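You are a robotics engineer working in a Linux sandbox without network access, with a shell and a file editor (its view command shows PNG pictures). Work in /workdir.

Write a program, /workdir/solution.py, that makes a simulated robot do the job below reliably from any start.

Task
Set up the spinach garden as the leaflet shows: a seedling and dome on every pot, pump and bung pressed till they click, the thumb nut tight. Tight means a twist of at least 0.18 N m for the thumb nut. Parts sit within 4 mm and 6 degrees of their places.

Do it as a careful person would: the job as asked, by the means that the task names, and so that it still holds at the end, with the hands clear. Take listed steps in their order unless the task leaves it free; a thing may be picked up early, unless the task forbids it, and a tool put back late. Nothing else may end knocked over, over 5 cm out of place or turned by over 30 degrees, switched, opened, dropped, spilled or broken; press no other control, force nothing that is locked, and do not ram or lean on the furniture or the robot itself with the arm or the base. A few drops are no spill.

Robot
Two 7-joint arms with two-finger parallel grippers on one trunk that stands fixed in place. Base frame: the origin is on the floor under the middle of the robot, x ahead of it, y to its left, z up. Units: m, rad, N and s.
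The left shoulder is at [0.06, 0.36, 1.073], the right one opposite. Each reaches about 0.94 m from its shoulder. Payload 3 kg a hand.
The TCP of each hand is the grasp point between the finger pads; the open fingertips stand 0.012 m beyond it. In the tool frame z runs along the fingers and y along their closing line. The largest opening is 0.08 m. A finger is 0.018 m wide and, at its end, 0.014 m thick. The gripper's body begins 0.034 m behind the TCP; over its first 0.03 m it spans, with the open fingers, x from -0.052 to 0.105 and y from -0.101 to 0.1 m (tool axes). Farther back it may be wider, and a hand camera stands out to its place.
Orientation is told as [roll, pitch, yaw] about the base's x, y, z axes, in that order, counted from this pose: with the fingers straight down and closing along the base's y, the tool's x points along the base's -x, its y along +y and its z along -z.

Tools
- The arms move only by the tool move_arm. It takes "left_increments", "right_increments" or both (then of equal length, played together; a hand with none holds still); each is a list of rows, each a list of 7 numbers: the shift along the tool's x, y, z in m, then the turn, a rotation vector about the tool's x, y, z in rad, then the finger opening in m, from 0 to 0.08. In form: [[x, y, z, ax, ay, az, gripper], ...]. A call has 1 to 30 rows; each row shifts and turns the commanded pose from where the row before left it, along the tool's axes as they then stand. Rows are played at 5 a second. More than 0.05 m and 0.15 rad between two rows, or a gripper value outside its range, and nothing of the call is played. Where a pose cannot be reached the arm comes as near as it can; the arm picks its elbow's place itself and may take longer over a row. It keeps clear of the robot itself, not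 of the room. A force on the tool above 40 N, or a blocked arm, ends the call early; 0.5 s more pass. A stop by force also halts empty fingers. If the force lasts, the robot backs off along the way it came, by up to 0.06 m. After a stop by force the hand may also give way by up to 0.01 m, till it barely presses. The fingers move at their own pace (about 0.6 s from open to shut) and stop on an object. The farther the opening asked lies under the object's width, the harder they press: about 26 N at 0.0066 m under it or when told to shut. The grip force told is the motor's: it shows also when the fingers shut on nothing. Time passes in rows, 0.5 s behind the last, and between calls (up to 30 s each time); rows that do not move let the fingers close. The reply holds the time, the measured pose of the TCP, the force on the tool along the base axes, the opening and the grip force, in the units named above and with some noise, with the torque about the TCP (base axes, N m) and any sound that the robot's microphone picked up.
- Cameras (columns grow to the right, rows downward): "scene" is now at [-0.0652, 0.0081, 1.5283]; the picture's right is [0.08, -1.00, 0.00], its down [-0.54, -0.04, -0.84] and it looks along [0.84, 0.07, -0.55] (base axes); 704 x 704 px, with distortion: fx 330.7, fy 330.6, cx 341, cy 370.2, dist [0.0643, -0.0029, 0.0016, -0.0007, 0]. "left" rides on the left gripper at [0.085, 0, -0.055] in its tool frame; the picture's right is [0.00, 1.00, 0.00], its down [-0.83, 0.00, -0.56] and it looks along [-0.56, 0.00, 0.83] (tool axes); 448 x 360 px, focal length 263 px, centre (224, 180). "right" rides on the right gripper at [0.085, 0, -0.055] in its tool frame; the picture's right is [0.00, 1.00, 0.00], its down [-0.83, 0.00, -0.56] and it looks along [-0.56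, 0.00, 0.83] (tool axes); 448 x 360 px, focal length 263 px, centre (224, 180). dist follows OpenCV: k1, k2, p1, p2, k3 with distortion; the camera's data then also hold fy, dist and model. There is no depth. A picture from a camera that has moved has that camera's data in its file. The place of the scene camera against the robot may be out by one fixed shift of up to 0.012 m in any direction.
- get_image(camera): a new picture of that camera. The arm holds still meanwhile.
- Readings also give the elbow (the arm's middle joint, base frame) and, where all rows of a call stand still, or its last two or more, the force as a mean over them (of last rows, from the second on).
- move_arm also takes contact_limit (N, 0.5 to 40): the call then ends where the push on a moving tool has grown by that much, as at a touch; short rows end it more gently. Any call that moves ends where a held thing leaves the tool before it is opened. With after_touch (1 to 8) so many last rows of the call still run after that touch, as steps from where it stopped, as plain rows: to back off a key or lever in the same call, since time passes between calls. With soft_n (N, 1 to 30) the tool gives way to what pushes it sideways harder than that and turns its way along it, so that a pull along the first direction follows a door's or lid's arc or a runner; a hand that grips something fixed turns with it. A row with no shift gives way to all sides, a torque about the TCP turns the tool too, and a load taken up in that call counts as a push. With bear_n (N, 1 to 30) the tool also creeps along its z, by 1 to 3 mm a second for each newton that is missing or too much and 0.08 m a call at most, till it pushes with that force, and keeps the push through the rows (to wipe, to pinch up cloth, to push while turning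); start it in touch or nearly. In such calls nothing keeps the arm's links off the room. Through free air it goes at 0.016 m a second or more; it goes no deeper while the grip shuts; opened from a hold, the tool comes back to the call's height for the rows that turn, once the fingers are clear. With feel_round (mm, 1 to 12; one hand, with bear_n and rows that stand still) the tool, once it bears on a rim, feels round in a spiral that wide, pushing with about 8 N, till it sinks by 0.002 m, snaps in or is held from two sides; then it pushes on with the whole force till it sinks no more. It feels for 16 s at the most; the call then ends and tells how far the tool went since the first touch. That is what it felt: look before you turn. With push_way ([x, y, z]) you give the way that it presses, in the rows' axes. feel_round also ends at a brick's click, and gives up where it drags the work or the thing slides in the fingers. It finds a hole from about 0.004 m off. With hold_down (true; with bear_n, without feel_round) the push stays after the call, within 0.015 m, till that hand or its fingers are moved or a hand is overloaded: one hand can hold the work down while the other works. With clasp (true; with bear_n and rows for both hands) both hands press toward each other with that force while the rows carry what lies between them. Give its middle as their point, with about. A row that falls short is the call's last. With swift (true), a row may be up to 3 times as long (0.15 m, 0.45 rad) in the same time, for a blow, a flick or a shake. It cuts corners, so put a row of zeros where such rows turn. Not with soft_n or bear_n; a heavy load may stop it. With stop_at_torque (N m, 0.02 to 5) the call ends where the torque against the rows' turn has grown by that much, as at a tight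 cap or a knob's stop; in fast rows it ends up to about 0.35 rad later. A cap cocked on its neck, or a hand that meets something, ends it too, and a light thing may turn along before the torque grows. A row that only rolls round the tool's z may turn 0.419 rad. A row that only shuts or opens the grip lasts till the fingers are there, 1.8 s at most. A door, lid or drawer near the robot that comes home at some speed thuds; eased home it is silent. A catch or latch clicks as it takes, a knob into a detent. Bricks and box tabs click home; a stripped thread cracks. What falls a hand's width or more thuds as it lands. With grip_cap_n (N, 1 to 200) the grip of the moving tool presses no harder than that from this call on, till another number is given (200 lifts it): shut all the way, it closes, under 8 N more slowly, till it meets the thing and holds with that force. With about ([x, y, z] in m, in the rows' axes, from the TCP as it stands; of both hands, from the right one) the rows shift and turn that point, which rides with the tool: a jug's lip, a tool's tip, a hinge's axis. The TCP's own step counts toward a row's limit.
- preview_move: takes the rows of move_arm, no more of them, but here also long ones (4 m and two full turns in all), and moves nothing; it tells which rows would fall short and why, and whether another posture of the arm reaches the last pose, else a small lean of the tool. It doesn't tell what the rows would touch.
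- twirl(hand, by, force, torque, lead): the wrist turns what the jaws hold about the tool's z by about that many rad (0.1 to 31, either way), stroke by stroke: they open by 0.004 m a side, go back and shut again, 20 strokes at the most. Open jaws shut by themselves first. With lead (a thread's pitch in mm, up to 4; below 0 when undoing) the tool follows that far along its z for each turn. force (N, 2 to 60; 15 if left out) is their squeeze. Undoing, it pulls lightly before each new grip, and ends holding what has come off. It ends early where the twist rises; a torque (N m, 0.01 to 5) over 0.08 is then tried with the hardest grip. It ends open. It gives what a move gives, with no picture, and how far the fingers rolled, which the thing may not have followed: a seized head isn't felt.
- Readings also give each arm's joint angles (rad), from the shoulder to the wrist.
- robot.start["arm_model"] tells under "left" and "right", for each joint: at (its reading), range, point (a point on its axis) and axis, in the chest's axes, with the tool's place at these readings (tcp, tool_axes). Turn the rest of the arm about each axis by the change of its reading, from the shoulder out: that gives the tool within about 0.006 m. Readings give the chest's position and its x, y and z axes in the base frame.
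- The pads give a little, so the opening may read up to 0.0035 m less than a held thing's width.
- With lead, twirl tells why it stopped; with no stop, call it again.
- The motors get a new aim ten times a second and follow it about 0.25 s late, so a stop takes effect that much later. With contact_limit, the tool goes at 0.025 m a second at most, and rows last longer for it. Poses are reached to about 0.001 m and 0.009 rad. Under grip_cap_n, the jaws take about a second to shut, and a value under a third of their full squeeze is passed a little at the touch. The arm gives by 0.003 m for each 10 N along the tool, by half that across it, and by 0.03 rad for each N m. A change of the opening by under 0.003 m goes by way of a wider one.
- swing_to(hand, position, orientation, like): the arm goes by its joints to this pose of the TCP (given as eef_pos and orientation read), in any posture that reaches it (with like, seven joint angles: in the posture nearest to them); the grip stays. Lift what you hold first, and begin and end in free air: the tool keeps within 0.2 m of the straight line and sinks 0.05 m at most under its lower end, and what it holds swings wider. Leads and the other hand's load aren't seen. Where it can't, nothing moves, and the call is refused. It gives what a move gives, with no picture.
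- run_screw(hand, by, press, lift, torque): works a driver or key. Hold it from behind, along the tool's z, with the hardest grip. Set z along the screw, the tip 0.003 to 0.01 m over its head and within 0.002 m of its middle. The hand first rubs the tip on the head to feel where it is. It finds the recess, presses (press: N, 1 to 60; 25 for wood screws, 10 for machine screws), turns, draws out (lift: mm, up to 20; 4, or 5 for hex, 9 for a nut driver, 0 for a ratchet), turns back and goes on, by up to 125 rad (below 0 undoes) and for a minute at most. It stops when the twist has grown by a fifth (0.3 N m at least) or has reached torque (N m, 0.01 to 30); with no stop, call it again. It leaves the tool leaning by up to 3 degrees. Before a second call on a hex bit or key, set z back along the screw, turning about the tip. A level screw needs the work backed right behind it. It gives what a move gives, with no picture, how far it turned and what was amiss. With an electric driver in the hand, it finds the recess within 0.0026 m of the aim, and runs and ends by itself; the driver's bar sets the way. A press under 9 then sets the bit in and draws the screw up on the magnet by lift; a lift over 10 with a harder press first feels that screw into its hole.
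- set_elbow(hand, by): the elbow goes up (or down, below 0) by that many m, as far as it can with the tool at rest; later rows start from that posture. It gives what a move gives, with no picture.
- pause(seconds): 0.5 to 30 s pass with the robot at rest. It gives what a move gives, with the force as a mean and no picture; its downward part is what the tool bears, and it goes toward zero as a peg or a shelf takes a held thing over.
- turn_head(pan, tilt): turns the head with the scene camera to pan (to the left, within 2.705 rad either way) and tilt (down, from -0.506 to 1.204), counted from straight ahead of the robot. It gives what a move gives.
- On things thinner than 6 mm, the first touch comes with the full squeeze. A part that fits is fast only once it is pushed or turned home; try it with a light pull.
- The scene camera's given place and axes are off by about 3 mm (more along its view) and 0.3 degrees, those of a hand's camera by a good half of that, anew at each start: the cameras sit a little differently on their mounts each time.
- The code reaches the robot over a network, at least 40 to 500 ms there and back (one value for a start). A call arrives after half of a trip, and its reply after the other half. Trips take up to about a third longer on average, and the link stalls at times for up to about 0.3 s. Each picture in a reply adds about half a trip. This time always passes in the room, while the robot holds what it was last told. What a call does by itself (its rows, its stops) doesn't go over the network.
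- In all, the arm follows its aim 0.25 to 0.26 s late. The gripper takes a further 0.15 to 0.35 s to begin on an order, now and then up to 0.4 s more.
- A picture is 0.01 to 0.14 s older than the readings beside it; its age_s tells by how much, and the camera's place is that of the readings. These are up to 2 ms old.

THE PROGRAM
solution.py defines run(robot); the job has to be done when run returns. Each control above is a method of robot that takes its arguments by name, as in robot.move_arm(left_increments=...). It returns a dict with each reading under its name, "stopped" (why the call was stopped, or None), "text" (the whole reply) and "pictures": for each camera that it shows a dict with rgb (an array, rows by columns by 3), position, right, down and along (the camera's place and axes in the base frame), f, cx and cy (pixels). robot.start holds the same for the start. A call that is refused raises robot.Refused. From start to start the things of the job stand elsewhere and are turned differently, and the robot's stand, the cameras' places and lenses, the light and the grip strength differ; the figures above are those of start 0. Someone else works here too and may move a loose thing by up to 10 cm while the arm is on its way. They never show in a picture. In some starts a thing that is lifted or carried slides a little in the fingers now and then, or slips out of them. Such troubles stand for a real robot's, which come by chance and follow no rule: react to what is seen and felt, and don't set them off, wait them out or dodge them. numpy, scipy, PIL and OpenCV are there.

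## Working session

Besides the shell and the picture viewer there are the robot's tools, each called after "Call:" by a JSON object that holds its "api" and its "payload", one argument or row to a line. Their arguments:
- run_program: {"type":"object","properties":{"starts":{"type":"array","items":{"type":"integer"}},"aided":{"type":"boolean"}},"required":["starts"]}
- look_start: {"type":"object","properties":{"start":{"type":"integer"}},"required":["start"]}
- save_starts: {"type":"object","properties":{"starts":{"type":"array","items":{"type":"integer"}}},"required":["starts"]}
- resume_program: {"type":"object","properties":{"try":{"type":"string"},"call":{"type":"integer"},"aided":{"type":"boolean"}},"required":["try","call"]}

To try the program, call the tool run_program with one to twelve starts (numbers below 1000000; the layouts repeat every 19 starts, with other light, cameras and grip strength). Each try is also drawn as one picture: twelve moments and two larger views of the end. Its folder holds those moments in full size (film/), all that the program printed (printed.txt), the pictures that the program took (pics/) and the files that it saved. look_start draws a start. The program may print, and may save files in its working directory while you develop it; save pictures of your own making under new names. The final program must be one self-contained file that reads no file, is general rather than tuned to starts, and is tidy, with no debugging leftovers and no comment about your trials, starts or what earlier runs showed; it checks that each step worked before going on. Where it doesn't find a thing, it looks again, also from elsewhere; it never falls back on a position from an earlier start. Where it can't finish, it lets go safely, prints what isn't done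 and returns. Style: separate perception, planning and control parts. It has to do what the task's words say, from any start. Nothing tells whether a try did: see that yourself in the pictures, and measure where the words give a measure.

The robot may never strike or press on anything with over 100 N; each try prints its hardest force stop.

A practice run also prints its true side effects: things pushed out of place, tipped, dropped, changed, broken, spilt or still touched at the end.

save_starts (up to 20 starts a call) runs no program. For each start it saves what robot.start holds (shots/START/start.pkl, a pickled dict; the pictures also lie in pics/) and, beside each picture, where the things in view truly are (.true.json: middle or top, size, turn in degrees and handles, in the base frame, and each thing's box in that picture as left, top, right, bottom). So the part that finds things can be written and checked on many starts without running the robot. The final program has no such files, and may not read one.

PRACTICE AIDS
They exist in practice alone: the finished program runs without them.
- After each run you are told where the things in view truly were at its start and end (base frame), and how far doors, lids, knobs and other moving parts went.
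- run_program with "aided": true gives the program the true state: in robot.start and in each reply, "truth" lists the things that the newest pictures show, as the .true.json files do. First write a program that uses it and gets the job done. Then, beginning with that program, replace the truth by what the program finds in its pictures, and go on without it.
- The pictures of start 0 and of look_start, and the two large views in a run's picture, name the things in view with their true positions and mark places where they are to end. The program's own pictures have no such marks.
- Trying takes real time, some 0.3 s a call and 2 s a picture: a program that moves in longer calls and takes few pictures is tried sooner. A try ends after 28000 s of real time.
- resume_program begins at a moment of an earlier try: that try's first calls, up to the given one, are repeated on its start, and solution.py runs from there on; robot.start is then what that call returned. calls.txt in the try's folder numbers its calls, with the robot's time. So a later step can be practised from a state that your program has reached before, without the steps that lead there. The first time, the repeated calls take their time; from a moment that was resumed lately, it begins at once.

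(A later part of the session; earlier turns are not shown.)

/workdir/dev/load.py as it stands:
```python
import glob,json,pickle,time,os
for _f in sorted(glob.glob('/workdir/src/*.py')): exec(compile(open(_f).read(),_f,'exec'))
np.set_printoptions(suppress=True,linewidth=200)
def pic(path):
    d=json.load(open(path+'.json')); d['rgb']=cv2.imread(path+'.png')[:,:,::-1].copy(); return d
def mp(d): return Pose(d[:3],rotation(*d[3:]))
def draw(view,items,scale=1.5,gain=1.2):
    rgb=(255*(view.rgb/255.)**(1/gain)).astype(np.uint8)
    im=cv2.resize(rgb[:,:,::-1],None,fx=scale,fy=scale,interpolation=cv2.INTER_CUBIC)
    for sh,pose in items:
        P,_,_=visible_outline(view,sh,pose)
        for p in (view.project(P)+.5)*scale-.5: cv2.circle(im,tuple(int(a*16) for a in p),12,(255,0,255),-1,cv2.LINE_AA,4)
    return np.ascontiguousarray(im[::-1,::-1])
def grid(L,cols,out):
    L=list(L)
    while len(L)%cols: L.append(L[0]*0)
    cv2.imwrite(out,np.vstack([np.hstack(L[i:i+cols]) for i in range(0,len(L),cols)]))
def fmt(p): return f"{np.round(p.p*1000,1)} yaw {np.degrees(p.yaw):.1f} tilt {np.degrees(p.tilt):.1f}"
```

```bash
cd /workdir; cat src/f_job.py
```

```text
# =============================================================================
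# Control: the job
# =============================================================================

ATTEMPTS = 10               # for each part
SPARE_STEPS = 6             # parts that may have to be fitted a second time
SWING = 0.15                # by which a part may swing in the fingers on its way
NUT_PITCH, NUT_TWIST = 1 * MM, 0.26
NUT_STROKE = (2.2, -1.3)    # headings between which the hand turns the nut
LAMP_SPRING = 0.02          # by which the lamp turns back when the nut is let go


class Job:
    """The steps of the work, each with its checks."""

    def __init__(self, robot):
        self.robot = robot
        self.arms = {side: Arm(robot, side) for side in SHOULDERS}
        self.steps = leaflet_steps()
        self.layout = None
        self.begin(None)

    def begin(self, step):
        self.step = step            # the step in hand
        self.grasp = None           # how its part was taken
        self.grip = None            # pose of the held part in the tool frame
        self.imprint = None         # how it looked there
        self.failed = []            # grasps of it that did not work
        self.overviews = []         # views in which it was found after it had gone astray
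        self.mistaken = []          # poses at which it turned out not to be
        self.lost = set()           # other loose parts that were not seen in their places then
        self.last_held = None       # where the hand was when something last went wrong

    # --- Moving about ---

    def surroundings(self, arm):
        """Relief of all that an arm has to keep clear of, the other hand included."""
        others = [(hand_shape(WIDE_OPEN), other.pose) for other in self.arms.values() if other is not arm]
        if arm.held_width and self.layout.has(POST):
            others.append((CANOPY, self.layout.tank))
        return self.layout.relief(self.step if arm.held_width else None, others=others)

    def travel(self, arm, goal, opening=None):
        """Goes to a pose clear of all that is known; at the end by feel, if it is narrow there."""
        span = self.grasp.opening if arm.held_width else opening or arm.opening
        relief, load, floor = self.surroundings(arm), np.zeros((0, 3)), max(arm.aim.p[2], goal.p[2])
        if arm.held_width:
            load = self.grip @ self.step.shape.skin(4 * MM)
            load[:, 2] += SWING * np.abs(load[:, 0])
            floor = TABLE + TRAY_LEVEL + self.step.handling.top + TIP + 3 * MM
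        way = plan_way(arm.side, arm.aim, goal, span, load, relief, floor)
        if way[-1].p[2] > goal.p[2] + 0.01 and relief.crowding(arm.side, goal, span)[0]:
            arm.follow(way, opening)
            if arm.descend((goal.p[2], 5 * MM)):
                raise Trouble("the hand met something")
            arm.play(arm.still(2))
        else:
            arm.follow([*way, goal], opening)

    def park(self, arm):
        """Takes a hand out of the other one's way; a part in it is kept low."""
        place, opening = self.layout.parking(arm.side), WIDE_OPEN
        if arm.held_width:
            body = np.vstack([arm_points(arm.side, place, self.grasp.opening, 8), self.grip @ self.step.shape.hull])
            place, opening = place.at_height(self.surroundings(arm).clear_height(place, body) + WAY_MARGIN), None
        if np.linalg.norm(place.p - arm.pose.p) > 0.01:
            self.travel(arm, place, opening)

    # --- Finding things ---

    def find_base(self, arm, shape, guess, turn):
        """Pose of the tank, the tray or the deck at the start; if it is not plain, from other viewpoints too."""
        view = View(self.robot.start["pictures"][arm.side], arm.width, arm.mount)
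        for offset in (0.0, 0.1, -0.1, None):
            found = search(view, shape, guess, 0.18, turn)
            if found and found[0].merit > SURE:
                return found[0].pose
            if offset is not None:
                arm.move(tool_pose((0.58, guess.p[1] + offset, TABLE + 0.33)), rest=2)
                view = arm.look()
        raise Trouble(f"the {shape.name} is not to be seen")

    def survey(self):
        """Finds the tank, the tray and the deck."""
        for side, arm in self.arms.items():
            arm.mount = mount_from_fingers(self.robot.start["pictures"][side], arm.width) or Pose()
        self.layout = Layout(self.steps,
                             self.find_base(self.arms["left"], TANK, upright(0.8, 0, TABLE), 0.6),
                             self.find_base(self.arms["right"], TRAY, upright(0.66, -0.3, TABLE + TRAY_LEVEL), 0.3),
                             self.find_base(self.arms["left"], DECK, upright(0.72, 0.3, TABLE + DECK_LEVEL), 0.35))

    def overview(self, arm, middle, yaw):
        """A view from high up, or None if the arm cannot get there."""
        tool = viewpoint(arm.side, (*middle[:2], TABLE + 0.02 + 0.06 * self.layout.has(POST)), 0.36, yaw)
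        if not can_reach(arm.side, tool) or any(self.surroundings(arm).crowding(arm.side, tool, WIDE_OPEN)):
            return None
        self.travel(arm, tool, WIDE_OPEN)
        return arm.look()

    def follow_neighbours(self, view, step):
        """Finds the loose parts anew that a falling one has pushed aside."""
        layout = self.layout
        for other, pose in layout.loose.items():
            covers = layout.things(step, other, *self.lost)
            seen = fit(view, other.shape, pose, covers=covers)
            if other is step or seen.in_view < 0.5 or seen.match > 0.45:
                continue
            found = search(view, other.shape, pose, 0.05, 0 if other.shape.is_round else 0.6, covers)
            found = [sighting for sighting in found if sighting.merit > 0.65 and is_vacant(other.shape, sighting.pose, covers)]
            if found:
                layout.loose[other] = found[0].pose
            else:
                self.lost.add(other)

    def hunt(self, step):
        """Looks from several sides for a part that is not where it was thought to be, standing or fallen."""
        arm, layout, shape = self.arms[step.handling.side], self.layout, step.shape
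        last = layout.loose[step]
        self.mistaken += [last] * bool(self.overviews)

        def credible(pose):
            x, y, _ = middle = pose @ shape.middle
            return (x > TABLE_FRONT and y > WALL and is_vacant(shape, pose, covers)
                    and 2 * sum(view.has_colour(shape, pose, covers, hidden=True) for view in views) > len(views)
                    and all(np.linalg.norm(middle - other @ shape.middle) > 5 * MM for other in self.mistaken))

        views, poses = [], []
        for spot, yaw in itertools.product(layout.spots_to_search(step, self.last_held), (0.0, QUARTER, -1.2)):
            view = self.overview(arm, spot, yaw)
            if view is None:
                continue
            views.insert(0, view)
            self.follow_neighbours(view, step)
            ground, covers = layout.relief(step, *self.lost), layout.things(step, *self.lost)
            for attitude, turn in attitudes(shape, False) + attitudes(shape, True) * (len(views) > 1):
                guess = Pose(spot, rotation(z=layout.home(step).yaw) @ attitude).at_height(TABLE + 0.02)
                found = search(view, shape, guess, 0.18, turn, covers, ground)
                found = [sighting for sighting in found if sighting.match > 0.3 and credible(sighting.pose)]
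                poses += [sighting.pose for sighting in found]
                if found and found[0].merit > 0.8:
                    break
            found = sorted((fit_fallen(views, shape, pose, covers) for pose in poses), key=merit, reverse=True)
            found = [sighting for sighting in found[:10] if credible(sighting.pose)]
            poses = [sighting.pose for sighting in found]
            if found and found[0].merit > (0.85, 0.7, SURE)[min(len(views), 3) - 1]:
                layout.loose[step], self.overviews = poses[0], views
                return
        raise Trouble("it is nowhere to be seen")

    def update_tank(self, view, covers=(), doubt=0.0):
        """Finds the tank anew; returns how far it was off. A change within the view's doubt is not believed."""
        layout = self.layout
        before, shape, covers = layout.tank, layout.tank_shape(), layout.parts(self.step) + list(covers)
        seen = locate(view, shape, before, covers, plain=1.0)
        if seen.match < 0.7:
            seen = max([seen] + search(view, shape, before, 0.12, 0.6), key=merit)
        if seen.match < SURE:
            raise Trouble("the tank is not to be seen")
        change = apart(before, seen.pose) + 0.1 * abs(seen.pose.yaw - before.yaw)
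        if change > doubt:
            layout.tank = seen.pose
        return change

    # --- The tank ---

    def move_tank(self, goal):
        """Slides the tank to a place: by the deck's handle, or else with the open fingers against its front wall."""
        arm, layout = self.arms["left"], self.layout

        def tool(tank, point, lift=0.0):
            return tool_pose(tank @ point, tank.yaw, lean_to_reach("left", tank @ entry, tank.yaw, lean)).moved(z=lift)

        self.park(self.arms["right"])
        for _ in range(4):
            entry, bearing, lean = layout.tank_hold(goal)
            self.travel(arm, tool(layout.tank, entry, 0.057), WIDE_OPEN)
            if self.update_tank(arm.look()) < 0.005:
                break
        start = layout.tank
        way = [upright(*(start.p + share * (goal.p - start.p)), start.yaw + turn * wrap(goal.yaw - start.yaw))
               for share, turn in ((0, 0), (0.5, 0.8), (1, 1))]
        arm.move(tool(start, entry, 0.027))
        try:
            if arm.descend((tool(start, entry).p[2], 0.004)):
                raise Trouble("the fingers met something over the tank")
            if layout.has(DECK):
                arm.set_fingers(0.0)
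            arm.move(*[tool(tank, bearing) for tank in way], tool(goal, entry), step=0.012)
            layout.tank = goal
        finally:
            arm.set_fingers(WIDE_OPEN)
            arm.rise(arm.aim.p[2] + 0.057, step=0.03)
        self.travel(arm, viewpoint("left", goal @ (0, 0, RIM_HEIGHT * MM), 0.24))
        self.update_tank(arm.look())
        self.park(arm)

    def fetch_tank(self):
        if self.layout.tank_is_astray():
            self.move_tank(self.layout.work_place())

    # --- Picking up and setting down ---

    def hover(self, step, grasp, relief):
        """Brings the open fingers over a grasp."""
        how = step.handling
        opening = WIDE_OPEN if step.shape in (DECK, LAMP) else grasp.opening
        tool = grasp.tool.moved(z=max(headroom(step, self.layout.loose[step]), 0.045 + TIP - how.point[2]) + 0.02)
        tool = tool.at_height(max(tool.p[2], relief.clear_height(tool, arm_points(how.side, tool, opening)) + WAY_MARGIN))
        try:
            self.travel(self.arms[how.side], tool, opening)
        except Trouble:
            self.failed.append(grasp)
            raise

    def approach(self, step):
        """Brings the open fingers over a loose part; returns the grasp, planned on a picture from there."""
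        layout, arm = self.layout, self.arms[step.handling.side]
        planned = None
        for _ in range(7):
            if place := plan_clearing(step, layout, self.failed):
                self.move_tank(place)
            part, relief = layout.loose[step], layout.relief(step)
            planned = plan_grasp(step, part, relief, self.failed, planned)
            if planned is None:
                raise Trouble("it is out of reach")
            self.hover(step, planned, relief)
            view, covers = arm.look(), layout.things(step, *self.lost)
            if self.overviews or self.last_held:
                seen = locate_astray(view, self.overviews, step.shape, part, covers)
            else:
                seen = locate(view, step.shape, part, covers)
            if seen.match < SURE:
                self.hunt(step)
                continue
            layout.loose[step] = seen.pose
            grasp = plan_grasp(step, seen.pose, relief, self.failed, planned)
            if grasp and grasp.is_like(planned, 0.15):
                return grasp
        raise Trouble("it could not be found for sure")

    def take_hold(self, step):
        how, layout = step.handling, self.layout
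        arm, grasp = self.arms[how.side], self.approach(step)
        part, tool = layout.loose[step], grasp.tool
        self.grasp, self.overviews = grasp, []
        clear = layout.relief(step).clear_height(tool, arm_points(how.side, tool, grasp.opening))
        arm.move(tool.at_height(max(clear, tool.p[2] + headroom(step, part)) + 0.008), opening=grasp.opening, step=0.02)
        if arm.descend((tool.p[2], 0.004)) and arm.pose.p[2] > tool.p[2] + 0.002:
            self.failed.append(grasp)
            raise Trouble("the fingers met something beside it")
        for _ in range(3):
            if arm.pose.p[2] < tool.p[2] - 0.9 * MM:
                arm.rise(arm.aim.p[2] + MM)
        self.failed += [grasp] * grasp.askew
        arm.grasp(grasp.width, how.squeeze)
        self.grip = squared_grip(how, grasp.point, arm.pose, part)
        self.imprint = Imprint(arm.look(), step.shape, self.grip, layout.things(step))

    def check_grip(self, arm, view):
        """Follows a part that has slid in the fingers; True if it has."""
        narrower = arm.width < arm.held_width - 2.5 * MM
        if self.imprint.holds(view) and not narrower:
            return False
        grip = slid_grip(view, self.step.shape, self.grip, 0.3 if narrower else SURE)
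        if grip is None and narrower:
            raise Trouble("it has slid in the fingers")
        if grip is not None:
            self.grip, self.imprint, arm.held_width = grip, Imprint(view, self.step.shape, grip), arm.width
        return grip is not None

    def holding(self, place, height):
        """Tool pose that holds the part a height over a place."""
        return place.moved(z=height) @ self.grip.inverse()

    def release(self, step, place, opening):
        """Opens the fingers and draws back."""
        arm = self.arms[step.handling.side]
        arm.set_fingers(opening)
        self.layout.loose[step], self.last_held = place, None
        arm.rise(arm.aim.p[2] + headroom(step, place) + 0.03)

    def set_down(self, step):
        """Puts the held part on a free place, from where it can be taken with a better grip."""
        arm = self.arms[step.handling.side]
        layout, place, rest = plan_setting_down(step, self.grasp, self.grip, self.layout, self.failed)
        if layout is not self.layout:
            self.move_tank(layout.tank)
        tool = self.holding(place, 0)
        self.failed.append(Grasp(tool, None, 0))
        self.travel(arm, tool.moved(z=0.045 if step.shape in (POST, DECK, LAMP) else 0.025))
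        touched = arm.descend((tool.p[2] + 0.012, 3 * MM), (tool.p[2] - 0.025, MM), limit=2)
        if not touched or arm.pose.p[2] > tool.p[2] + (0.03 if step.shape in (DECK, LAMP) else 0.012):
            raise Trouble("it did not touch down")
        self.failed = []
        self.release(step, rest, max(step.girth, self.grasp.width) + FINGER_ROOM)

    # --- Setting in ---

    def find_lamp(self, view, covers=()):
        """Sighting of the lamp on the post, where it has some play."""
        tank = self.layout.tank
        pivot = tank @ self.steps[-1].seat
        guess = (tank @ self.steps[-2].seat).nudged(np.array([-0.002, 0, 0, 0, -0.025, 0]), pivot)
        return fit(view, LAMP, guess, ON_TENON, pivot, covers, reaches=(8, 5, 3, 2, 1.5))

    def pot_offset(self, view, step, held):
        """How far the pot under a seedling or dome stands off the middle of its hole."""
        pot = next(other for other in self.steps if other.shape is POT and other.number == step.number)
        seat = self.layout.tank @ pot.seat
        seen = fit(view, POT, seat, covers=self.layout.things(pot) + held)
        return seen.pose.p - seat.p if seen.match > SURE and apart(seen.pose, seat) < 3 * MM else np.zeros(3)

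    def seating(self, step):
        """The seat, turned to suit the grip, and whether the hand has room and reach there once the tank is at hand."""
        layout = self.layout
        if step.handling.side == "right" and layout.tank_is_astray():
            layout = layout.with_tank(layout.work_place())
        return plan_seating(step.handling, layout.tank @ step.seat, self.grip, self.grasp.opening, layout.relief(step))

    def carry(self, step):
        """Brings the held part over its seat, and returns the seat as seen from there."""
        how = step.handling
        arm = self.arms[how.side]
        for _ in range(5):
            if how.side == "right":
                self.fetch_tank()
            seat = self.seating(step)[0]
            self.travel(arm, self.holding(seat, how.hover))
            view = arm.look()
            if self.check_grip(arm, view):
                continue
            held = [(step.shape, view.tool @ self.grip)]
            if step.shape is NUT:
                lamp = self.find_lamp(view, held)
                if lamp.match > 0.4:
                    return Pose(lamp.pose @ (*np.array(LAMP_HOLE) * MM, 0), seat.R).at_height(seat.p[2])
            tank_view, doubt = (self.arms["right"].look(), 0.004) if how.side == "left" else (view, 0.0)
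            if self.update_tank(tank_view, held, doubt) < 0.005:
                seat = self.seating(step)[0]
                return seat.moved(*self.pot_offset(view, step, held)) if step.shape in (SEEDLING, DOME) else seat
        raise Trouble("it does not come to rest over its place")

    def press_home(self, step, floor):
        """Lowers the held part till it touches, and presses on where that is due; True if it is home."""
        how = step.handling
        arm, clicks = self.arms[how.side], step.shape in (PUMP, BUNG)
        touched = arm.descend((floor + how.entry + 0.003, 3 * MM), (floor + how.entry - 0.003, MM),
                              (floor + 0.003, 3 * MM), (floor - 0.005, MM))
        print("gap", step.name, round((arm.pose.p[2] - floor) * 1000, 1))  # DEV
        entered = 2 * MM < arm.pose.p[2] - floor < how.entry - 2.5 * MM and step.shape is not NUT
        if not arm.clicked if clicks else entered:
            touched = arm.descend((floor - 0.010, MM), limit=15 if clicks else 5)
            print("pressed", step.name, round((arm.pose.p[2] - floor) * 1000, 1))  # DEV
        if clicks:
            return arm.clicked
        if not touched and not arm.descend((floor - 0.012, MM)):
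            raise Trouble("nothing bears it in its place")
        return arm.pose.p[2] - floor < (8 * MM if step.shape is NUT else max(2.5 * MM, how.entry / 4))

    def insert(self, step, seat):
        """Lowers the held part into its place, trying round about if it lands on the rim."""
        how = step.handling
        arm, misses, bias = self.arms[how.side], [], np.zeros(2)
        for _ in range(14):
            wanted = next_offset(misses, how.play)
            seated = self.holding(seat.moved(*(wanted - bias)), 0)
            arm.move(seated.moved(z=how.entry + 0.012), step=0.02)
            if self.press_home(step, seated.p[2]):
                return
            missed = (arm.pose @ self.grip.p - seat.p)[:2]
            print("missed", np.round(missed * 1000, 1), np.round(wanted * 1000, 1))  # DEV
            bias += 0.6 * (missed - wanted)
            arm.rise(seated.p[2] + (how.hover if step.shape is PUMP else how.entry + 0.012))
            misses = [] if self.check_grip(arm, arm.look()) else misses + [missed]
        raise Trouble("it does not go in")

    def turn_stroke(self, arm):
        """Turns the held nut as far as the wrist goes, slowly once the twist rises; True if it gets tight."""
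        free = True
        while (left := heading(arm.pose) - NUT_STROKE[1]) > 0.1:
            if free:
                arm.roll(left, 0.15, NUT_PITCH, stop_at_torque=0.1)
                free = not arm.stopped
            else:
                arm.roll(0.08, 0.04, NUT_PITCH)
            if (twist := arm.twist) > NUT_TWIST:
                arm.play(arm.still(2))
                if twist + arm.twist > 2 * NUT_TWIST:
                    return True
        return False

    def tighten(self, step, seat):
        """Screws the nut down stroke by stroke till it is tight; if it binds on the way, it is turned back a little."""
        arm, first = self.arms["right"], NUT_STROKE[0]
        axis = (seat.p + (self.layout.tank @ step.seat).p) / 2 + (0, 0, step.handling.point[2])
        gap, binds = (arm.pose @ self.grip.p)[2] - seat.p[2], 0
        for _ in range(24):
            start = heading(arm.pose)
            tight = self.turn_stroke(arm)
            gap = max(0.0, gap - NUT_PITCH * (start - heading(arm.pose)) / (2 * np.pi))
            if tight:
                print("tight", round(gap * 1000, 1), round(arm.twist, 2))  # DEV
                if gap < 3 * MM or binds == 2:
                    self.square_lamp(arm)
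                    return
                binds += 1
                arm.roll(heading(arm.pose) - first, 0.15, NUT_PITCH)
                continue
            arm.set_fingers(step.handling.opening)
            arm.roll(heading(arm.pose) - first, 0.4)
            arm.move(tool_pose(axis + (0, 0, gap), first), rest=2)
            arm.grasp(step.handling.width)
        raise Trouble("it does not get tight")

    def square_lamp(self, arm):
        """Turns post and lamp back within their play, too lightly to undo the nut with which they have turned along."""
        angle = 0.05
        for _ in range(6):
            arm.roll(-angle, 0.02)
            view = arm.look()
            lamp = self.find_lamp(view, [(NUT, upright(*(view.tool.p - (0, 0, 0.017))))])
            angle = min(self.layout.tank.yaw + LAMP_SPRING - lamp.pose.yaw, 0.03)
            if lamp.match < SURE or angle < 0.008 or arm.twist < -0.07:
                return

    def sits(self, view, step, seat):
        """Whether a view shows a part on its seat."""
        covers = self.layout.things(step)
        seen = self.find_lamp(view, covers) if step.shape is LAMP else fit(view, step.shape, seat, covers=covers)
        print("seen", step.name, np.round((seen.pose.p - seat.p) * 1000, 1), round(np.degrees(seen.pose.tilt), 1), round(seen.match, 2), round(seen.in_view, 2))  # DEV
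        least, farthest = {NUT: (0.35, 8 * MM), PUMP: (0.5, 8 * MM)}.get(step.shape, (0.5, 5 * MM))
        return seen.match > least and apart(seen.pose, seat) < farthest

    def let_go(self, step, seat):
        """Lets go of a part in its seat, and looks whether it sits."""
        how, layout = step.handling, self.layout
        arm = self.arms[how.side]
        self.release(step, seat, max(how.opening, self.grasp.opening))
        if step.shape is PUMP:
            self.park(arm)
        if not self.sits(arm.look(), step, seat):
            raise Trouble("it does not sit in its place")
        if step.shape in (PUMP, BUNG) and not arm.clicked:
            raise Trouble("it came loose again")
        del layout.loose[step]
        layout.fitted.append(step)
        if how.side == "left" or step.shape in (POST, NUT):
            self.park(arm)

    def fit_part(self, step):
        """Takes a part from wherever it is to its seat; False if it first had to be set down for a better grip."""
        how, layout = step.handling, self.layout
        arm = self.arms[how.side]
        if how.side == "left":
            self.fetch_tank()
        self.take_hold(step)
        part, seat = layout.loose[step], layout.tank @ step.seat
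        if apart(part, seat) < 4 * MM and part.tilt < 0.06 and part.p[2] < seat.p[2] + how.entry:
            seat = part.at_height(seat.p[2])
            home = step.shape is NUT or self.press_home(step, self.holding(seat, 0).p[2])
        else:
            home = False
        if not home:
            floor = arm.aim.p[2]
            arm.rise(floor + (0.04 if step.shape is POST else 0.015), step=0.008)
            if arm.width < arm.held_width - 2.5 * MM:
                arm.descend((floor - 2 * MM, 2 * MM), limit=2)
                self.release(step, part, self.grasp.opening)
                raise Trouble("it slid in the fingers as it was lifted")
            self.check_grip(arm, arm.look())
            if not self.seating(step)[1] or (0.03 < part.tilt < TOPPLED and how.wobble > 0.2):
                self.set_down(step)
                return False
            seat = self.carry(step)
            self.insert(step, seat)
        if step.shape is NUT:
            self.tighten(step, seat)
        self.let_go(step, seat)
        return True

    # --- The whole job ---

    def free_hand(self, step):
        """Sets down what the hand holds, or else opens it and draws it back."""
        arm = self.arms[step.handling.side]
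        self.last_held = arm.pose
        if arm.held_width:
            arm.rise(arm.aim.p[2] + 0.02)
            self.set_down(step)
            return
        try:
            arm.move(arm.aim.at_height(max(arm.aim.p[2] + 0.03, TABLE + 0.16)),
                     opening=max(arm.opening, step.handling.opening))
        except Trouble:
            self.park(arm)

    def complete(self, step):
        """Fits a part, starting anew when something goes wrong; returns whether all went smoothly."""
        self.begin(step)
        arm = self.arms[step.handling.side]
        arm.clicked, last = False, None
        for attempt in range(ATTEMPTS):
            try:
                if last:
                    would_not_go_in = arm.held_width
                    self.free_hand(step)
                    if would_not_go_in and not self.review():
                        return True
                last = None
                if self.fit_part(step):
                    return attempt == 0
            except Trouble as trouble:
                print("TROUBLE", step.name, trouble)  # DEV
                last = trouble
        raise last or Trouble("no grip of it suits its place")

    def review(self):
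        """Looks over the uppermost fitted parts; True if all sit. The others are to be fitted anew."""
        def unseen(view, steps):
            return [step for step in steps if not self.sits(view, step, layout.tank @ step.seat)]

        arm, layout = self.arms["right"], self.layout
        doubtful = layout.uppermost()
        if not doubtful:
            return True
        self.park(self.arms["left"])
        for tool in layout.review_poses():
            if doubtful:
                self.travel(arm, tool, WIDE_OPEN)
                view = arm.look()
                doubtful = unseen(view, doubtful)
                if doubtful and self.update_tank(view, doubt=2 * MM) > 2 * MM:
                    doubtful = unseen(view, doubtful)
        for step in doubtful:
            print("TROUBLE review", step.name)  # DEV
            layout.fitted.remove(step)
            layout.loose[step] = layout.tank @ step.seat
        self.park(arm)
        return not doubtful

    def undone(self):
        return [step for step in self.steps if not self.layout or step not in self.layout.fitted]

    def work(self):
        self.survey()
        for _ in range(3):
            with contextlib.suppress(Trouble):
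                self.fetch_tank()
        for _ in range(len(self.steps) + SPARE_STEPS):
            if not self.undone():
                return
            smooth = self.complete(self.undone()[0])
            if not smooth or not self.undone() or self.undone()[0].shape is POST:
                self.review()
        raise Trouble("parts do not stay in their places")

    def give_up(self):
        """Leaves no part in the air and no hand on the work."""
        for arm in self.arms.values():
            with contextlib.suppress(Trouble, self.robot.Refused):
                if arm.held_width:
                    self.set_down(self.step)
            with contextlib.suppress(Trouble, self.robot.Refused):
                if arm.held_width:
                    arm.descend((TABLE + TIP, 4 * MM), limit=2)
                arm.set_fingers(arm.width + FINGER_ROOM)
                arm.rise(max(arm.aim.p[2], TABLE + 0.2) + 0.04)


def run(robot):
    job = Job(robot)
    try:
        job.work()
    except Exception as trouble:
        job.give_up()
        print(f"Stopped{' at the ' + job.step.name if job.step else ''}: {trouble}.")
        print("Not done:", ", ".join(step.name for step in job.undone()) or "the last check")
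    else:
        print("The garden is set up.")
```

```bash
cd /workdir; cat src/d_planning.py
```

```text
# =============================================================================
# Planning
# =============================================================================

SHOULDERS = {"left": np.array([0.06, 0.36, 1.073]), "right": np.array([0.06, -0.36, 1.073])}
UPPER_ARM, FOREARM, FOREARM_KINK = 0.3266, 0.3928, 0.2116
WRIST_DEPTH, WRIST_OFFSET = 0.207, 0.088
EASY_STRETCH, FULL_STRETCH = 0.70, 0.715
TIP = 12 * MM           # from the TCP to the fingertips
FINGER_ROOM = 14 * MM   # by which the fingers open wider than a part
WAY_MARGIN = 12 * MM    # kept under hand and part on their way
MOST_LEAN = 0.8         # of a tool that takes or sets down a fallen part
SKEW = 0.45             # by which closing fingers may turn a lying part
TOPPLED, UPSIDE_DOWN = 0.7, 2.5     # tilts between which a part lies


class Posture:
    """An arm with its elbow on top and its tool at a pose, or at each of an array of places."""

    def __init__(self, side, tool):
        fingers, base = tool.R[:, 2], tool @ (0, 0, -WRIST_DEPTH) - SHOULDERS[side]
        forearm = base * (1, 1, 0)
        for _ in range(3):
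            hinge = unit(np.cross(forearm, fingers))
            wrist = base - WRIST_OFFSET * np.cross(fingers, hinge)
            stretch, ahead = np.linalg.norm(wrist, axis=-1, keepdims=True), unit(wrist * (1, 1, 0))
            fold = np.arccos(np.minimum((stretch ** 2 + FOREARM ** 2 - UPPER_ARM ** 2) / (2 * stretch * FOREARM), 1))
            slope = np.arcsin(wrist[..., 2:] / stretch) - fold - FOREARM_KINK
            forearm = np.cos(slope) * ahead + np.sin(slope) * (0, 0, 1)
        self.stretch, self.sideways = stretch[..., 0], np.cross((0, 0, 1), ahead)
        self.wrist, self.forearm = wrist + SHOULDERS[side], forearm
        self.inward = hinge if side == "right" else -hinge
        self.twist = np.arccos(np.clip((self.sideways * hinge).sum(-1), -1, 1))
        self.bend = np.arccos(forearm @ fingers)
        self.roll = wrap(np.arctan2(np.cross(hinge, tool.R[:, 1]) @ fingers, hinge @ tool.R[:, 1]) + 0.8) - 0.8

    def is_sound(self, stretch):
        """Whether the joints are within their ranges, the wrist far from straight, and the forearm off the wall."""
        return ((self.stretch <= stretch) & (self.twist < 1.4) & (-3.45 < self.roll) & (self.roll < 1.95)
                & (self.bend > 0.33) & (self.wrist[..., 1] > WALL + 0.1))

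    def wrist_points(self):
        """Points of the wrist, and of the forearm's fork that holds it from the inner side."""
        fork = self.wrist + 0.08 * self.inward
        return np.vstack([KNUCKLE + middle for middle in (self.wrist, fork, fork - 0.1 * self.forearm)])


def can_reach(side, tool):
    """Whether an arm can take a pose, with its hand clear of the wall."""
    return bool(Posture(side, tool).is_sound(FULL_STRETCH) and (tool @ hand_shape(WIDE_OPEN).hull)[:, 1].min() > WALL)


def arm_points(side, tool, opening, spare=0):
    """Points of the hand and the wrist in the frame of a tool at this pose."""
    return np.vstack([hand_points(opening, spare), tool.inverse() @ Posture(side, tool).wrist_points()])


def lean_to_reach(side, point, yaw, least=0.0, most=0.5):
    """The smallest lean ahead with which the arm reaches a point at ease."""
    for lean in np.arange(least, most, 0.025):
        if Posture(side, tool_pose(point, yaw, lean)).stretch <= EASY_STRETCH:
            return float(lean)
    return most


def viewpoint(side, target, distance, yaw=0.0, lean=0.0):
    """Tool pose from which the hand camera has a point in its middle; leaning more if reach asks for it."""
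    while True:
        camera = tool_pose((0, 0, 0), yaw, lean) @ CAMERA
        tool = tool_pose(np.asarray(target) - distance * camera.R[:, 2] - camera.p, yaw, lean)
        if yaw != 0 or lean > 0.5 or Posture(side, tool).stretch <= EASY_STRETCH:
            return tool
        lean += 0.05


class Relief:
    """Heights of the table and of all that stands on it, on a grid."""

    CORNER, CELL, CELLS = np.array([0.3, -0.8]), 2 * MM, np.array([450, 800])

    def __init__(self, things):
        self.exact = np.full(self.CELLS, TABLE)
        for shape, pose in things:
            points = pose @ shape.skin(1.4 * MM if shape.radius < 0.2 else 1.9 * MM)
            np.maximum.at(self.exact, self.cells(points), points[:, 2])
        self.padded = cv2.dilate(self.exact, np.ones((5, 5)))

    def cells(self, points):
        index = np.clip(((points[..., :2] - self.CORNER) / self.CELL).astype(int), 0, self.CELLS - 1)
        return index[..., 0], index[..., 1]

    def depths(self, points, padded=False):
        """How far each point lies under the surface; `padded` makes all things 4 mm wider each side."""
        return (self.padded if padded else self.exact)[self.cells(points)] - points[..., 2]

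    def clear_height(self, tool, body):
        """The lowest height at which a tool, with these points in its frame, is clear of everything."""
        return float(self.depths(tool.at_height(0) @ body, padded=True).max())

    def clear_heights(self, axes, body, xs, ys):
        """That height for a tool with given axes near each node of a grid."""
        points = body @ axes.T
        points = points[np.argsort(points[:, 2])]
        underside = points[np.unique(np.round(points[:, :2] / 0.008) @ (1000, 1), return_index=True)[1]]
        nodes = np.stack(np.meshgrid(xs, ys, [0.0], indexing="ij"), -1)
        return cv2.dilate(self.depths(nodes + underside, padded=True).max(-1), np.ones((3, 3)))

    def crowding(self, side, tool, opening):
        """How much of the hand would meet something at this pose, and how much would come close."""
        points = tool @ arm_points(side, tool, opening)
        return [int((self.depths(points, padded) > 0).sum()) for padded in (False, True)]

    def rest(self, shape, pose, shifts=np.zeros((1, 3))):
        """The level shifts of a part, each with the rise or drop that sets it down on the surface."""
        points = pose @ shape.skin(shape.radius / 12)
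        points = points[points[:, 2] <= np.median(points[:, 2])]
        points = points[:: max(1, len(points) // 150)]
        return np.c_[shifts[:, :2], self.depths(points + shifts[:, None] * (1, 1, 0)).max(1)]


def plan_route(side, start, goal, body, load, relief, floor):
    """Start, two corners and goal of a route that is short and low, and takes the load over clear ground.

    The hand turns between the two corners.
    """
    pitch, turn = 0.01, turn_stations(start, goal)[1][-1]
    xs = np.arange(0.46, 0.97, pitch)
    ys = np.arange(max(min(start.p[1], goal.p[1]) - 0.1, -0.56), max(start.p[1], goal.p[1]) + 0.1, pitch)
    x, y = np.meshgrid(xs, ys, indexing="ij")
    costs = []
    for share in np.linspace(0, 1, 2 + int(turn / 0.4)):
        axes = turning(start, goal, share)
        heights = np.maximum(relief.clear_heights(axes, body, xs, ys) + WAY_MARGIN, floor)
        cost = heights - floor + 0.03 + 1.0 * (y + (body @ axes[1]).min() < WALL)
        cost += 0.5 * ~Posture(side, Pose(np.dstack([x, y, heights]), axes)).is_sound(EASY_STRETCH + 0.005)
        if len(load) and side == "right":
            outline = load @ axes.T * (1, 1, 0)
            cost += 0.15 * (relief.clear_heights(np.eye(3), outline, xs, ys) > TABLE + 0.03)
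            cost += 0.3 * (x + outline[:, 0].mean() < TABLE_FRONT + 0.065)
        costs.append(cost)

    def leg(a, b, cost, least=0.0):
        points = a[..., None, :] + (np.arange(24)[:, None] + 0.5) / 24 * (b - a)[..., None, :]
        nodes = np.clip(np.round((points - (xs[0], ys[0])) / pitch).astype(int), 0, np.array(cost.shape) - 1)
        length = np.linalg.norm(b - a, axis=-1)
        return cost[nodes[..., 0], nodes[..., 1]].mean(-1) * np.maximum(length, least) + 4e-4 * (length > 0)

    corners = np.vstack([start.p[:2], goal.p[:2], np.dstack([x, y])[2::3, ::3].reshape(-1, 2)])
    total = (leg(corners[0], corners, costs[0])[:, None] + leg(corners, corners[1], costs[-1])
             + leg(corners[:, None], corners, np.max(costs, axis=0), 0.04 * turn))
    return corners[[0, *np.unravel_index(total.argmin(), total.shape), 1]], turn


def plan_way(side, start, goal, opening, load, relief, floor):
    """Tool poses from over the start to over the goal, above `floor` only where the points of hand and load need it."""
    route, turn = plan_route(side, start, goal, np.vstack([hand_points(opening, 8), load]), load, relief, floor)
    poses = [start]
    for index, (a, b) in enumerate(zip(route, route[1:])):
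        rows = int(np.ceil(max(np.linalg.norm(b - a) / 0.033, turn / 0.12 * (index == 1))))
        for share in np.linspace(0, 1, 4 * rows + 1)[1:]:
            poses.append(Pose([*(a + share * (b - a)), 0], turning(start, goal, np.clip(index - 1 + share, 0, 1))))
    needed, cruising, levels = [], [], np.linspace(floor, min(floor, goal.p[2]), 10)
    for pose in poses:
        stretch = Posture(side, Pose([pose.at_height(level).p for level in levels], pose.R)).stretch
        cruising.append(max(levels[stretch < EASY_STRETCH], default=levels[-1]))
        body = np.vstack([arm_points(side, pose.at_height(cruising[-1]), opening, 8), load])
        needed.append(relief.clear_height(pose, body) + WAY_MARGIN)
    heights = np.maximum(ndimage.maximum_filter1d(needed, 9), cruising)[::4]
    heights = ndimage.grey_closing(np.r_[[start.p[2]] * 3, heights, [goal.p[2]] * 3], 3)[3:-3]
    heights = np.maximum(heights, np.minimum(np.maximum.accumulate(heights), goal.p[2]))
    return [pose.at_height(height) for pose, height in zip(poses[::4], heights)]


ANY_TURN = sorted(np.arange(-15, 17) * np.pi / 16, key=abs)
QUARTER_TURNS, HALF_TURNS, NO_TURN = [0.0, -QUARTER, QUARTER, np.pi], [0.0, np.pi], [0.0]


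class Handling:
    """How a kind of part is held and set in. Lengths are given in mm.

    point: where the TCP goes, in the part's frame; width: the part's width there;
    yaw, lean: of the tool against the part; top: height that open fingers must clear;
    entry: how far over its seat the part first meets the rim of its place;
    hover: how far over its seat it is carried; play: how far off it may be and still go in;
    grips, seats: the turns of the part after which it can be held, and set in, the same way;
    squeeze: the most that the fingers may press on it, in N;
    waists: heights at which it can be held when it has fallen over; ends: those up to which it can be held lengthwise;
    wobble: the tilt from which it rights itself, in rad; 0 if it does not stand by itself.
    """

    def __init__(self, side, point, width, yaw, lean, top, entry, hover, play,
                 grips=ANY_TURN, seats=ANY_TURN, squeeze=200, waists=(), ends=(), wobble=0.0):
        self.side, self.yaw, self.lean, self.squeeze, self.wobble = side, yaw, lean, squeeze, wobble
        self.point, self.width, self.top = np.array(point) * MM, width * MM, top * MM
        self.entry, self.hover, self.play = entry * MM, hover * MM, play * MM
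        self.grips, self.seats, self.waists, self.ends = grips, seats, np.array(waists) * MM, np.array(ends) * MM
        self.opening = self.width + FINGER_ROOM


HANDLING = {
    PUMP: Handling("right", (0, 0, 43.5), 9.8, 0, 0, 44, 8, 85, 1.2, seats=HALF_TURNS,
                   waists=[25, 15], ends=[44, 30], wobble=0.5),
    DECK: Handling("left", (*DECK_HANDLE, 22), 11.4, -QUARTER, 0, 28, 10, 30, 0.8, HALF_TURNS, NO_TURN, wobble=1),
    STICK: Handling("right", (0, 0, 64.5), 18.4, 0, 0.15, 63, 50.5, 80, 0.9, waists=[65, 57, 25], ends=[63.5]),
    BUNG: Handling("right", (0, 0, 22), 33.4, 0, 0, 19, 8, 30, 0.9, waists=[22, 14, 9], ends=[19.5], wobble=0.55),
    POT: Handling("right", (0, 0, 49.3), 34.4, QUARTER, 0, 45, 32, 58, 2.0, waists=[52, 48, 19, 12], ends=[45.5], wobble=0.3),
    SEEDLING: Handling("right", (0, 0, 55.5), 24, QUARTER, 0, 70, 42, 62, 2.0, squeeze=12, waists=[46, 30, 14], wobble=0.12),
    DOME: Handling("right", (0, 0, 40), 44.2, QUARTER, 0, 50, 10, 48, 1.2, squeeze=10,
                   waists=[38, 24, 12], ends=[50.5], wobble=0.4),
    POST: Handling("right", (0, 0, 174), 17.5, 0, 0.3, 205, 50, 95, 0.9, QUARTER_TURNS, QUARTER_TURNS,
                   waists=[168, 130, 95, 50, 15]),
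    LAMP: Handling("left", (46, 0, 16), 32.1, 0, 0.1, 18, 16.5, 45, 1.2, NO_TURN, NO_TURN, wobble=1),
    NUT: Handling("right", (0, 0, 17), 28.8, 0, 0, 16, 11, 45, 1.0, waists=[17, 10, 5], ends=[16.5], wobble=0.55),
}

# Heights of the seats in the tank's frame, in mm.
PUMP_SEAT, DECK_SEAT, POST_SEAT = 8, LEDGE_HEIGHT, 26
BUNG_SEAT, STICK_SEAT, POT_SEAT = DECK_TOP - 7.8, DECK_TOP - 50.5, DECK_TOP - 32.2
SEEDLING_SEAT, DOME_SEAT, LAMP_SEAT = POT_SEAT + 3, POT_SEAT + 35.1, POST_SEAT + 175.4
NUT_SEAT = LAMP_SEAT + 18


class Step:
    """One part of the leaflet: its shape, which one of its kind, and its seat in the tank's frame."""

    def __init__(self, shape, place, height, number=0):
        self.shape, self.number, self.handling = shape, number, HANDLING[shape]
        self.seat = upright(place[0] * MM, place[1] * MM, height * MM)
        self.girth = self.handling.width if shape in (DECK, LAMP) else np.ptp(shape.hull[:, 1])
        self.name = shape.name + (f" {number + 1}" if len(TRAY_PLACES.get(shape, ())) > 1 else "")


def leaflet_steps():
    steps = [Step(PUMP, CRADLE, PUMP_SEAT), Step(DECK, (0, 0), DECK_SEAT),
             Step(STICK, STICK_HOLE, STICK_SEAT), Step(BUNG, BUNG_HOLE, BUNG_SEAT)]
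    for shape, height in ((POT, POT_SEAT), (SEEDLING, SEEDLING_SEAT), (DOME, DOME_SEAT)):
        steps += [Step(shape, hole, height, number) for number, hole in enumerate(POT_HOLES)]
    return steps + [Step(POST, SOCKET, POST_SEAT), Step(LAMP, (SOCKET[0] - LAMP_HOLE[0], 0), LAMP_SEAT),
                    Step(NUT, SOCKET, NUT_SEAT)]


class Layout:
    """Where everything is thought to be: loose parts in the base frame, fitted ones on their seats."""

    def __init__(self, steps, tank, tray, deck):
        self.tank, self.tray, self.mat = tank, tray, deck
        self.loose = {step: self.home(step) for step in steps}
        self.fitted = []

    def home(self, step):
        """Where the kit has a part laid out."""
        if step.shape is DECK:
            return self.mat
        if step.shape is LAMP:
            return (self.mat @ upright(0.152)).at_height(TABLE + LAMP_LEVEL)
        return self.tray @ upright(*np.array(TRAY_PLACES[step.shape][step.number]) * MM)

    def has(self, shape):
        return any(step.shape is shape for step in self.fitted)

    def tank_shape(self):
        return GARDEN if self.has(DECK) else TANK

    def parts(self, *but):
        """Shapes and poses of the loose parts, and of those fitted to the tank with its deck."""
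        placed = {**self.loose, **{step: self.tank @ step.seat for step in self.fitted if step.shape is not DECK}}
        return [(step.shape, pose) for step, pose in placed.items() if step not in but]

    def things(self, *but):
        return self.parts(*but) + [(self.tank_shape(), self.tank), (BARE_TRAY, self.tray)]

    def relief(self, *but, others=()):
        leaves = [(LEAVES, pose) for shape, pose in self.parts(*but) if shape is SEEDLING]
        return Relief([*self.things(*but), *leaves, (MAT, self.mat), *others])

    def spare_places(self, step):
        """Level places where a part might be set down: on the tray, the nearest to its own first, and on the table."""
        on_tray = [self.tray @ upright(x * MM, y * MM) for x in (10, 135, 203) for y in TRAY_COLUMNS]
        on_table = [self.work_place() @ upright(x, y) for x in (-0.01, 0.02, 0.18) for y in (0.0, -0.04, 0.04)]
        return sorted(on_tray, key=lambda place: apart(place, self.home(step))) + on_table

    def spots_to_search(self, step, hand):
        """Where to look for a part that has gone astray, given where the hand was when it was missed."""
        last, spots = self.loose[step].p, []
        lost = last if hand is None else hand.p
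        for spot in (lost + np.clip((last - lost) / 2, -0.04, 0.04), last, self.tank.p, self.home(step).p):
            if all(np.hypot(*(spot - other)[:2]) > 0.08 for other in spots):
                spots.append(spot)
        return spots

    def work_place(self):
        """Where the tank is worked on: square, between tray and mat, and within reach of both hands."""
        tray_edge, mat_edge = (self.tray @ (0.03, 0.137, 0))[1], (self.mat @ (-0.05, -0.135, 0))[1]
        y = min((tray_edge + mat_edge) / 2, tray_edge + 0.150)
        return upright(self.tray.p[0] + 0.03, y, TABLE, (self.tray.yaw + self.mat.yaw) / 4)

    def tank_is_astray(self):
        place = self.work_place()
        return apart(self.tank, place) > 0.04 or abs(self.tank.yaw - place.yaw) > 0.35

    def with_tank(self, place):
        other = copy.copy(self)
        other.tank = place
        return other

    def can_slide_tank(self, place, *but):
        """Whether the tank gets to a place without meeting a loose part or taking one along."""
        points = np.vstack([self.tray.p] + [pose @ step.shape.hull for step, pose in self.loose.items() if step not in but])
        return not any(TANK_BULK.fills(Pose(p, self.tank.R).inverse() @ points, 2 * MM).any()
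                       for p in np.linspace(self.tank.p, place.p, 12))

    def roomier(self, *but):
        """Layouts in which the tank has been slid out of the way: ahead, or up to the table's edge."""
        work = self.work_place()
        places = [work @ upright(0.19), work.moved(x=TABLE_FRONT + 0.08 - work.p[0])]
        return [self.with_tank(place) for place in places if apart(place, self.tank) > 0.02 and self.can_slide_tank(place, *but)]

    def tank_hold(self, goal):
        """Where the left TCP enters and where it bears to slide the tank to a place, in the tank's frame;
        and the least lean of the tool, which must not change while it holds the deck's handle."""
        if self.has(DECK):
            handle = MM * np.array([*DECK_HANDLE, DECK_TOP + 20])
            return handle, handle, max(lean_to_reach("left", tank @ handle, tank.yaw) for tank in (self.tank, goal))
        entry, bearing = (-100, -83) if goal.p[0] > self.tank.p[0] else (-40, -54)
        return MM * np.array([entry, 0, 68]), MM * np.array([bearing, 0, 68]), 0.0

    def uppermost(self):
        """The fitted parts on the deck that have nothing on them yet, and the lamp."""
        tops = {tuple(step.seat.p[:2]): step for step in self.fitted if step.shape not in (PUMP, DECK)}
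        return list(tops.values())

    def review_poses(self):
        """Poses of the right hand from which its camera sees the whole garden."""
        high = 0.08 * self.has(POST)
        return [tool_pose(self.tank @ (x, y, z + high), yaw, lean) for x, y, z, yaw, lean in (
            (-0.05, 0, 0.22, 0.0, 0.3), (0.02, -0.12, 0.26, QUARTER, 0.0), (-0.05, 0.08, 0.2, 0.0, 0.2))]

    def parking(self, side):
        """Where a hand waits, clear of the other one; from there the right camera sees the tank."""
        if side == "left":
            return tool_pose((self.mat.p[0] - 0.05, self.mat.p[1] + 0.06, TABLE + 0.25))
        return tool_pose(self.work_place().p + (0.03, -0.27, 0.29), QUARTER)


class Grasp:
    """A tool pose, the point of the part that it holds, the part's width there, and the opening that goes round it."""

    def __init__(self, tool, point, width, room=FINGER_ROOM, askew=False):
        self.tool, self.point, self.width, self.askew = tool, point, width, askew
        self.opening = min(width + room, WIDE_OPEN)

    def is_like(self, other, turn=0.3):
        return turn_between(self.tool, other.tool) < turn and apart(self.tool, other.tool) < 0.012


def awkwardness(side, tool, opening, relief):
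    """What speaks against a tool pose, the weightiest first: the arm cannot take it, things in the way, things close by."""
    return [False, *relief.crowding(side, tool, opening)] if can_reach(side, tool) else [True, 0, 0]


def least_awkward(costs):
    """Index of the best choice; the first and natural one may have things close by."""
    return 0 if not any(costs[0][:-1]) else costs.index(min(costs))


def slant_of(grip):
    """The lean that has to be taken from a tool to have its part upright."""
    return float(np.arctan2(grip.R[0, 2], -grip.R[2, 2]))


def is_endwise(grip):
    return abs(grip.R[1, 2]) > 0.7


def standing_grasps(how, part):
    """Grasps of a standing part: from above, or else leaning away from what is in the way."""
    point, slant = part @ how.point, part.R @ rotation(z=-part.yaw)
    for more, room, turn in itertools.product((0, 0.3, -0.3), (FINGER_ROOM, FINGER_ROOM / 2), how.grips):
        yaw = wrap(part.yaw + how.yaw + turn)
        lean = more + (lean_to_reach(how.side, point, yaw, how.lean, 0.45) if abs(yaw) < 0.8 else 0.0)
        yield Grasp(Pose(point, slant @ tool_pose(point, yaw, lean).R), how.point, how.width, room)


def closes_on(points, width):
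    """Whether the pads would close to this width on a part, given by points in the tool frame."""
    pinched = points[(np.abs(points[:, 0]) < 8 * MM) & (points[:, 2] < TIP - 3 * MM)]
    return (len(pinched) > 0 and np.ptp(pinched[:, 1]) > width - 3 * MM
            and not hand_shape(round(width + 2 * MM, 3)).fills(points[::3], 0).any())


def fallen_grasps(step, part, relief):
    """Grasps of a toppled part: across it, first those that come most from its top end, so that it can be stood up;
    then end to end; last askew, so that the closing fingers turn it."""
    how, shape, skin = step.handling, step.shape, step.shape.skin(1.4 * MM)
    toward, lies = np.arctan2(part.R[1, 2], part.R[0, 2]), part.tilt < UPSIDE_DOWN
    yaws = (toward, toward + np.pi) if lies else ANY_TURN[::2]
    tools = [tool_pose((0, 0, 0), yaw, lean) for yaw in yaws for lean in (-MOST_LEAN, -0.6, -0.3, 0.0, 0.25, 0.45)]
    tools.sort(key=lambda tool: round(tool.R[:, 2] @ part.R[:, 2], 2))
    holds = [(tool.R, z, np.abs(skin[:, 2] - min(z, how.top - 3 * MM)) < 1.5 * MM) for tool in tools for z in how.waists]
    holds += [(rotation(z=QUARTER) @ tool.R, end / 2, skin[:, 2] <= end) for tool in tools for end in how.ends if lies]
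    rooms = [(0, FINGER_ROOM), (0, FINGER_ROOM / 2)] + [(-SKEW, 1.3 * FINGER_ROOM), (SKEW, 1.3 * FINGER_ROOM)] * lies
    for (skew, room), (axes, z, between) in itertools.product(rooms, holds):
        point = np.array([0, 0, z])
        tool, waist = Pose(part @ point, rotation(z=skew) @ axes), (skin[between] - point) @ part.R.T
        width, flank = np.ptp(waist @ axes[:, 1]) + 0.5 * MM, 0 if shape.is_round else np.abs(waist[:, 2]).max()
        rise = relief.depths(tool @ hand_points(width + room)).max() + 1.5 * MM
        tool = tool.moved(z=np.clip(rise, 0, flank + 6.5 * MM))
        if closes_on(Pose(tool.p, axes).inverse() @ part @ skin, width):
            yield Grasp(tool, point, width, room, askew=skew != 0)


def plan_grasp(step, part, relief, failed=(), planned=None):
    """A grasp of a part from a side that is free, and unlike those that failed; None if it is out of reach.

    One that was planned before is kept unless another is much better.
    """
    how, choices, costs = step.handling, [], []
    for grasp in standing_grasps(how, part) if part.tilt < TOPPLED else fallen_grasps(step, part, relief):
        beyond, blocked, close = awkwardness(how.side, grasp.tool, grasp.opening, relief)
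        weight = 0.5 if planned and grasp.is_like(planned, 0.1) else 1
        choices.append(grasp)
        costs.append([beyond, sum(map(grasp.is_like, failed)), int(weight * blocked) + 3 * grasp.askew, int(weight * close)])
        if not any(costs[-1]) or not any(costs[0][:-1]):
            break
    return choices[least_awkward(costs)] if costs and not min(costs)[0] else None


def plan_clearing(step, layout, failed):
    """A place for the tank where it is less in the way of taking a part; None if moving it would not help."""
    def obstruction(one):
        relief = one.relief(step)
        grasp = plan_grasp(step, one.loose[step], relief, failed)
        return relief.crowding(step.handling.side, grasp.tool, grasp.opening)[0] if grasp else np.inf

    now = obstruction(layout) if step.handling.side == "right" else 0
    return next((other.tank for other in layout.roomier() if now and obstruction(other) < now / 2), None)


def headroom(step, part):
    """How far the open fingers must rise from their grasp to be clear of a part."""
    return step.handling.top + TIP - step.handling.point[2] + 0.03 * np.sin(part.tilt)


def squared_grip(how, point, tool, part):
    """The part's pose in the tool frame once the pads have squared it and centred this point of it."""
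    grip = tool.inverse() @ part
    if is_endwise(grip):
        across = np.sign(grip.R[1, 2]) * grip.R[:, 2]
    elif how.grips is ANY_TURN:
        across = (0, 1, 0) - grip.R[1, 2] * grip.R[:, 2]
    else:
        across = max((grip.R @ rotation(z=how.yaw + turn) @ (0, 1, 0) for turn in how.grips), key=lambda axis: axis[1])
    R = rotation(*np.cross(across, (0, 1, 0))) @ grip.R
    return Pose((grip @ point) * (1, 0, 1) - R @ point, R)


def plan_seating(how, seat, grip, opening, relief):
    """A seat's pose, turned so that the hand that holds the part has room and reach; and whether it has."""
    choices = sorted((seat @ upright(yaw=turn) for turn in how.seats),
                     key=lambda place: abs(heading(place @ grip.inverse()) - how.yaw))
    costs = [awkwardness(how.side, choice @ grip.inverse(), opening, relief) for choice in choices]
    best = least_awkward(costs)
    return choices[best], not any(costs[best][:2]) and -grip.R[2, 2] > np.cos(MOST_LEAN + 0.05)


def ways_to_rest(step, grasp, grip):
    """Standing, lying, tipped over, or as it was taken: for each way the tool's lean that has its part so,
    and the leans from which the part would settle into it."""
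    how, slant = step.handling, slant_of(grip)
    lying = np.copysign(lying_tilt(step.shape), slant) - slant
    ways = [(-slant, how.wobble)] * (how.wobble > 0) + [(lying, 0.3), (lying, 0.8)]
    for settled, wobble in ways * (not is_endwise(grip)) + [(-tool_angles(grasp.tool)[1], 0)]:
        leans = dict.fromkeys(settled - np.clip(settled, -play, play) for play in np.linspace(0, wobble, 4))
        yield settled, [lean for lean in leans if abs(lean) < MOST_LEAN + 0.05]


def plan_setting_down(step, grasp, grip, layout, failed=()):
    """Where a held part can be set down so that it gets a better grip from there: the layout that has room for it,
    and its pose as it touches down and once it has settled."""
    how, shape = step.handling, step.shape
    if how.side == "left":
        return layout, layout.home(step), layout.home(step)

    def on(spot, yaw, lean):
        R = tool_pose((0, 0, 0), yaw, lean).R @ grip.R
        return Pose(spot.p - R @ shape.middle, R).at_height(spot.p[2] - (shape.hull @ R[2]).min())

    def is_free(hold):
        return hold is not None and not any(awkwardness(how.side, hold.tool, hold.opening + 2 * MM, relief)[:2])

    choices = [(one, one.relief(step)) for one in [layout, *layout.roomier(step)]]
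    yaws = sorted(np.arange(-4, 9) * np.pi / 8, key=lambda yaw: abs(yaw - QUARTER))
    for settled, leans in ways_to_rest(step, grasp, grip):
        for (one, relief), lean, spot, yaw in itertools.product(choices, leans, layout.spare_places(step), yaws):
            place, rest = on(spot, yaw, lean), on(spot, yaw, settled)
            letting_go = Grasp(place @ grip.inverse(), None, max(step.girth, grasp.width))
            if (relief.depths(rest @ shape.hull, padded=True).max() < MM and is_free(letting_go)
                    and not any(map(letting_go.is_like, failed))):
                lies = TOPPLED < rest.tilt < UPSIDE_DOWN
                if is_free(next(fallen_grasps(step, rest, relief), None) if lies else plan_grasp(step, rest, relief)):
                    return one, place, rest
    raise Trouble("there is no room to set it down")


def next_offset(misses, play):
    """Where a hole most likely is, from where it was thought to be, given the offsets at which it was missed."""
    steps = np.arange(-12, 13) * play / 3
    grid = np.array([(x, y) for x in steps for y in steps])
    chance = (1 + (grid ** 2).sum(1) / (1.5 * play) ** 2) ** -2.0
    for miss in misses:
        chance[np.linalg.norm(grid - miss, axis=1) < play] *= 0.1
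    within = np.linalg.norm(grid[:, None] - grid, axis=2) < 0.8 * play
    return grid[np.argmax(within @ chance)]
```

```bash
cd /workdir/dev; (timeout 280 python3 dry.py 6-11 1 move > ../tmp/d1.txt 2>&1 & timeout 280 python3 dry.py 12-17 1 move > ../tmp/d2.txt 2>&1; wait); cat ../tmp/d1.txt ../tmp/d2.txt
```

```text
6 0 271 68s 
7 0 249 59s 
8 0 262 65s 
9 0 299 73s 
12 0 272 72s bung: HIT take_hold 3
13 0 274 69s bung: HIT take_hold 145; bung: HIT fit_part 138; bung: HIT set_down 94
14 0 227 56s 
15 0 273 67s bung: HIT take_hold 137; bung: HIT fit_part 130; bung: HIT set_down 89
```

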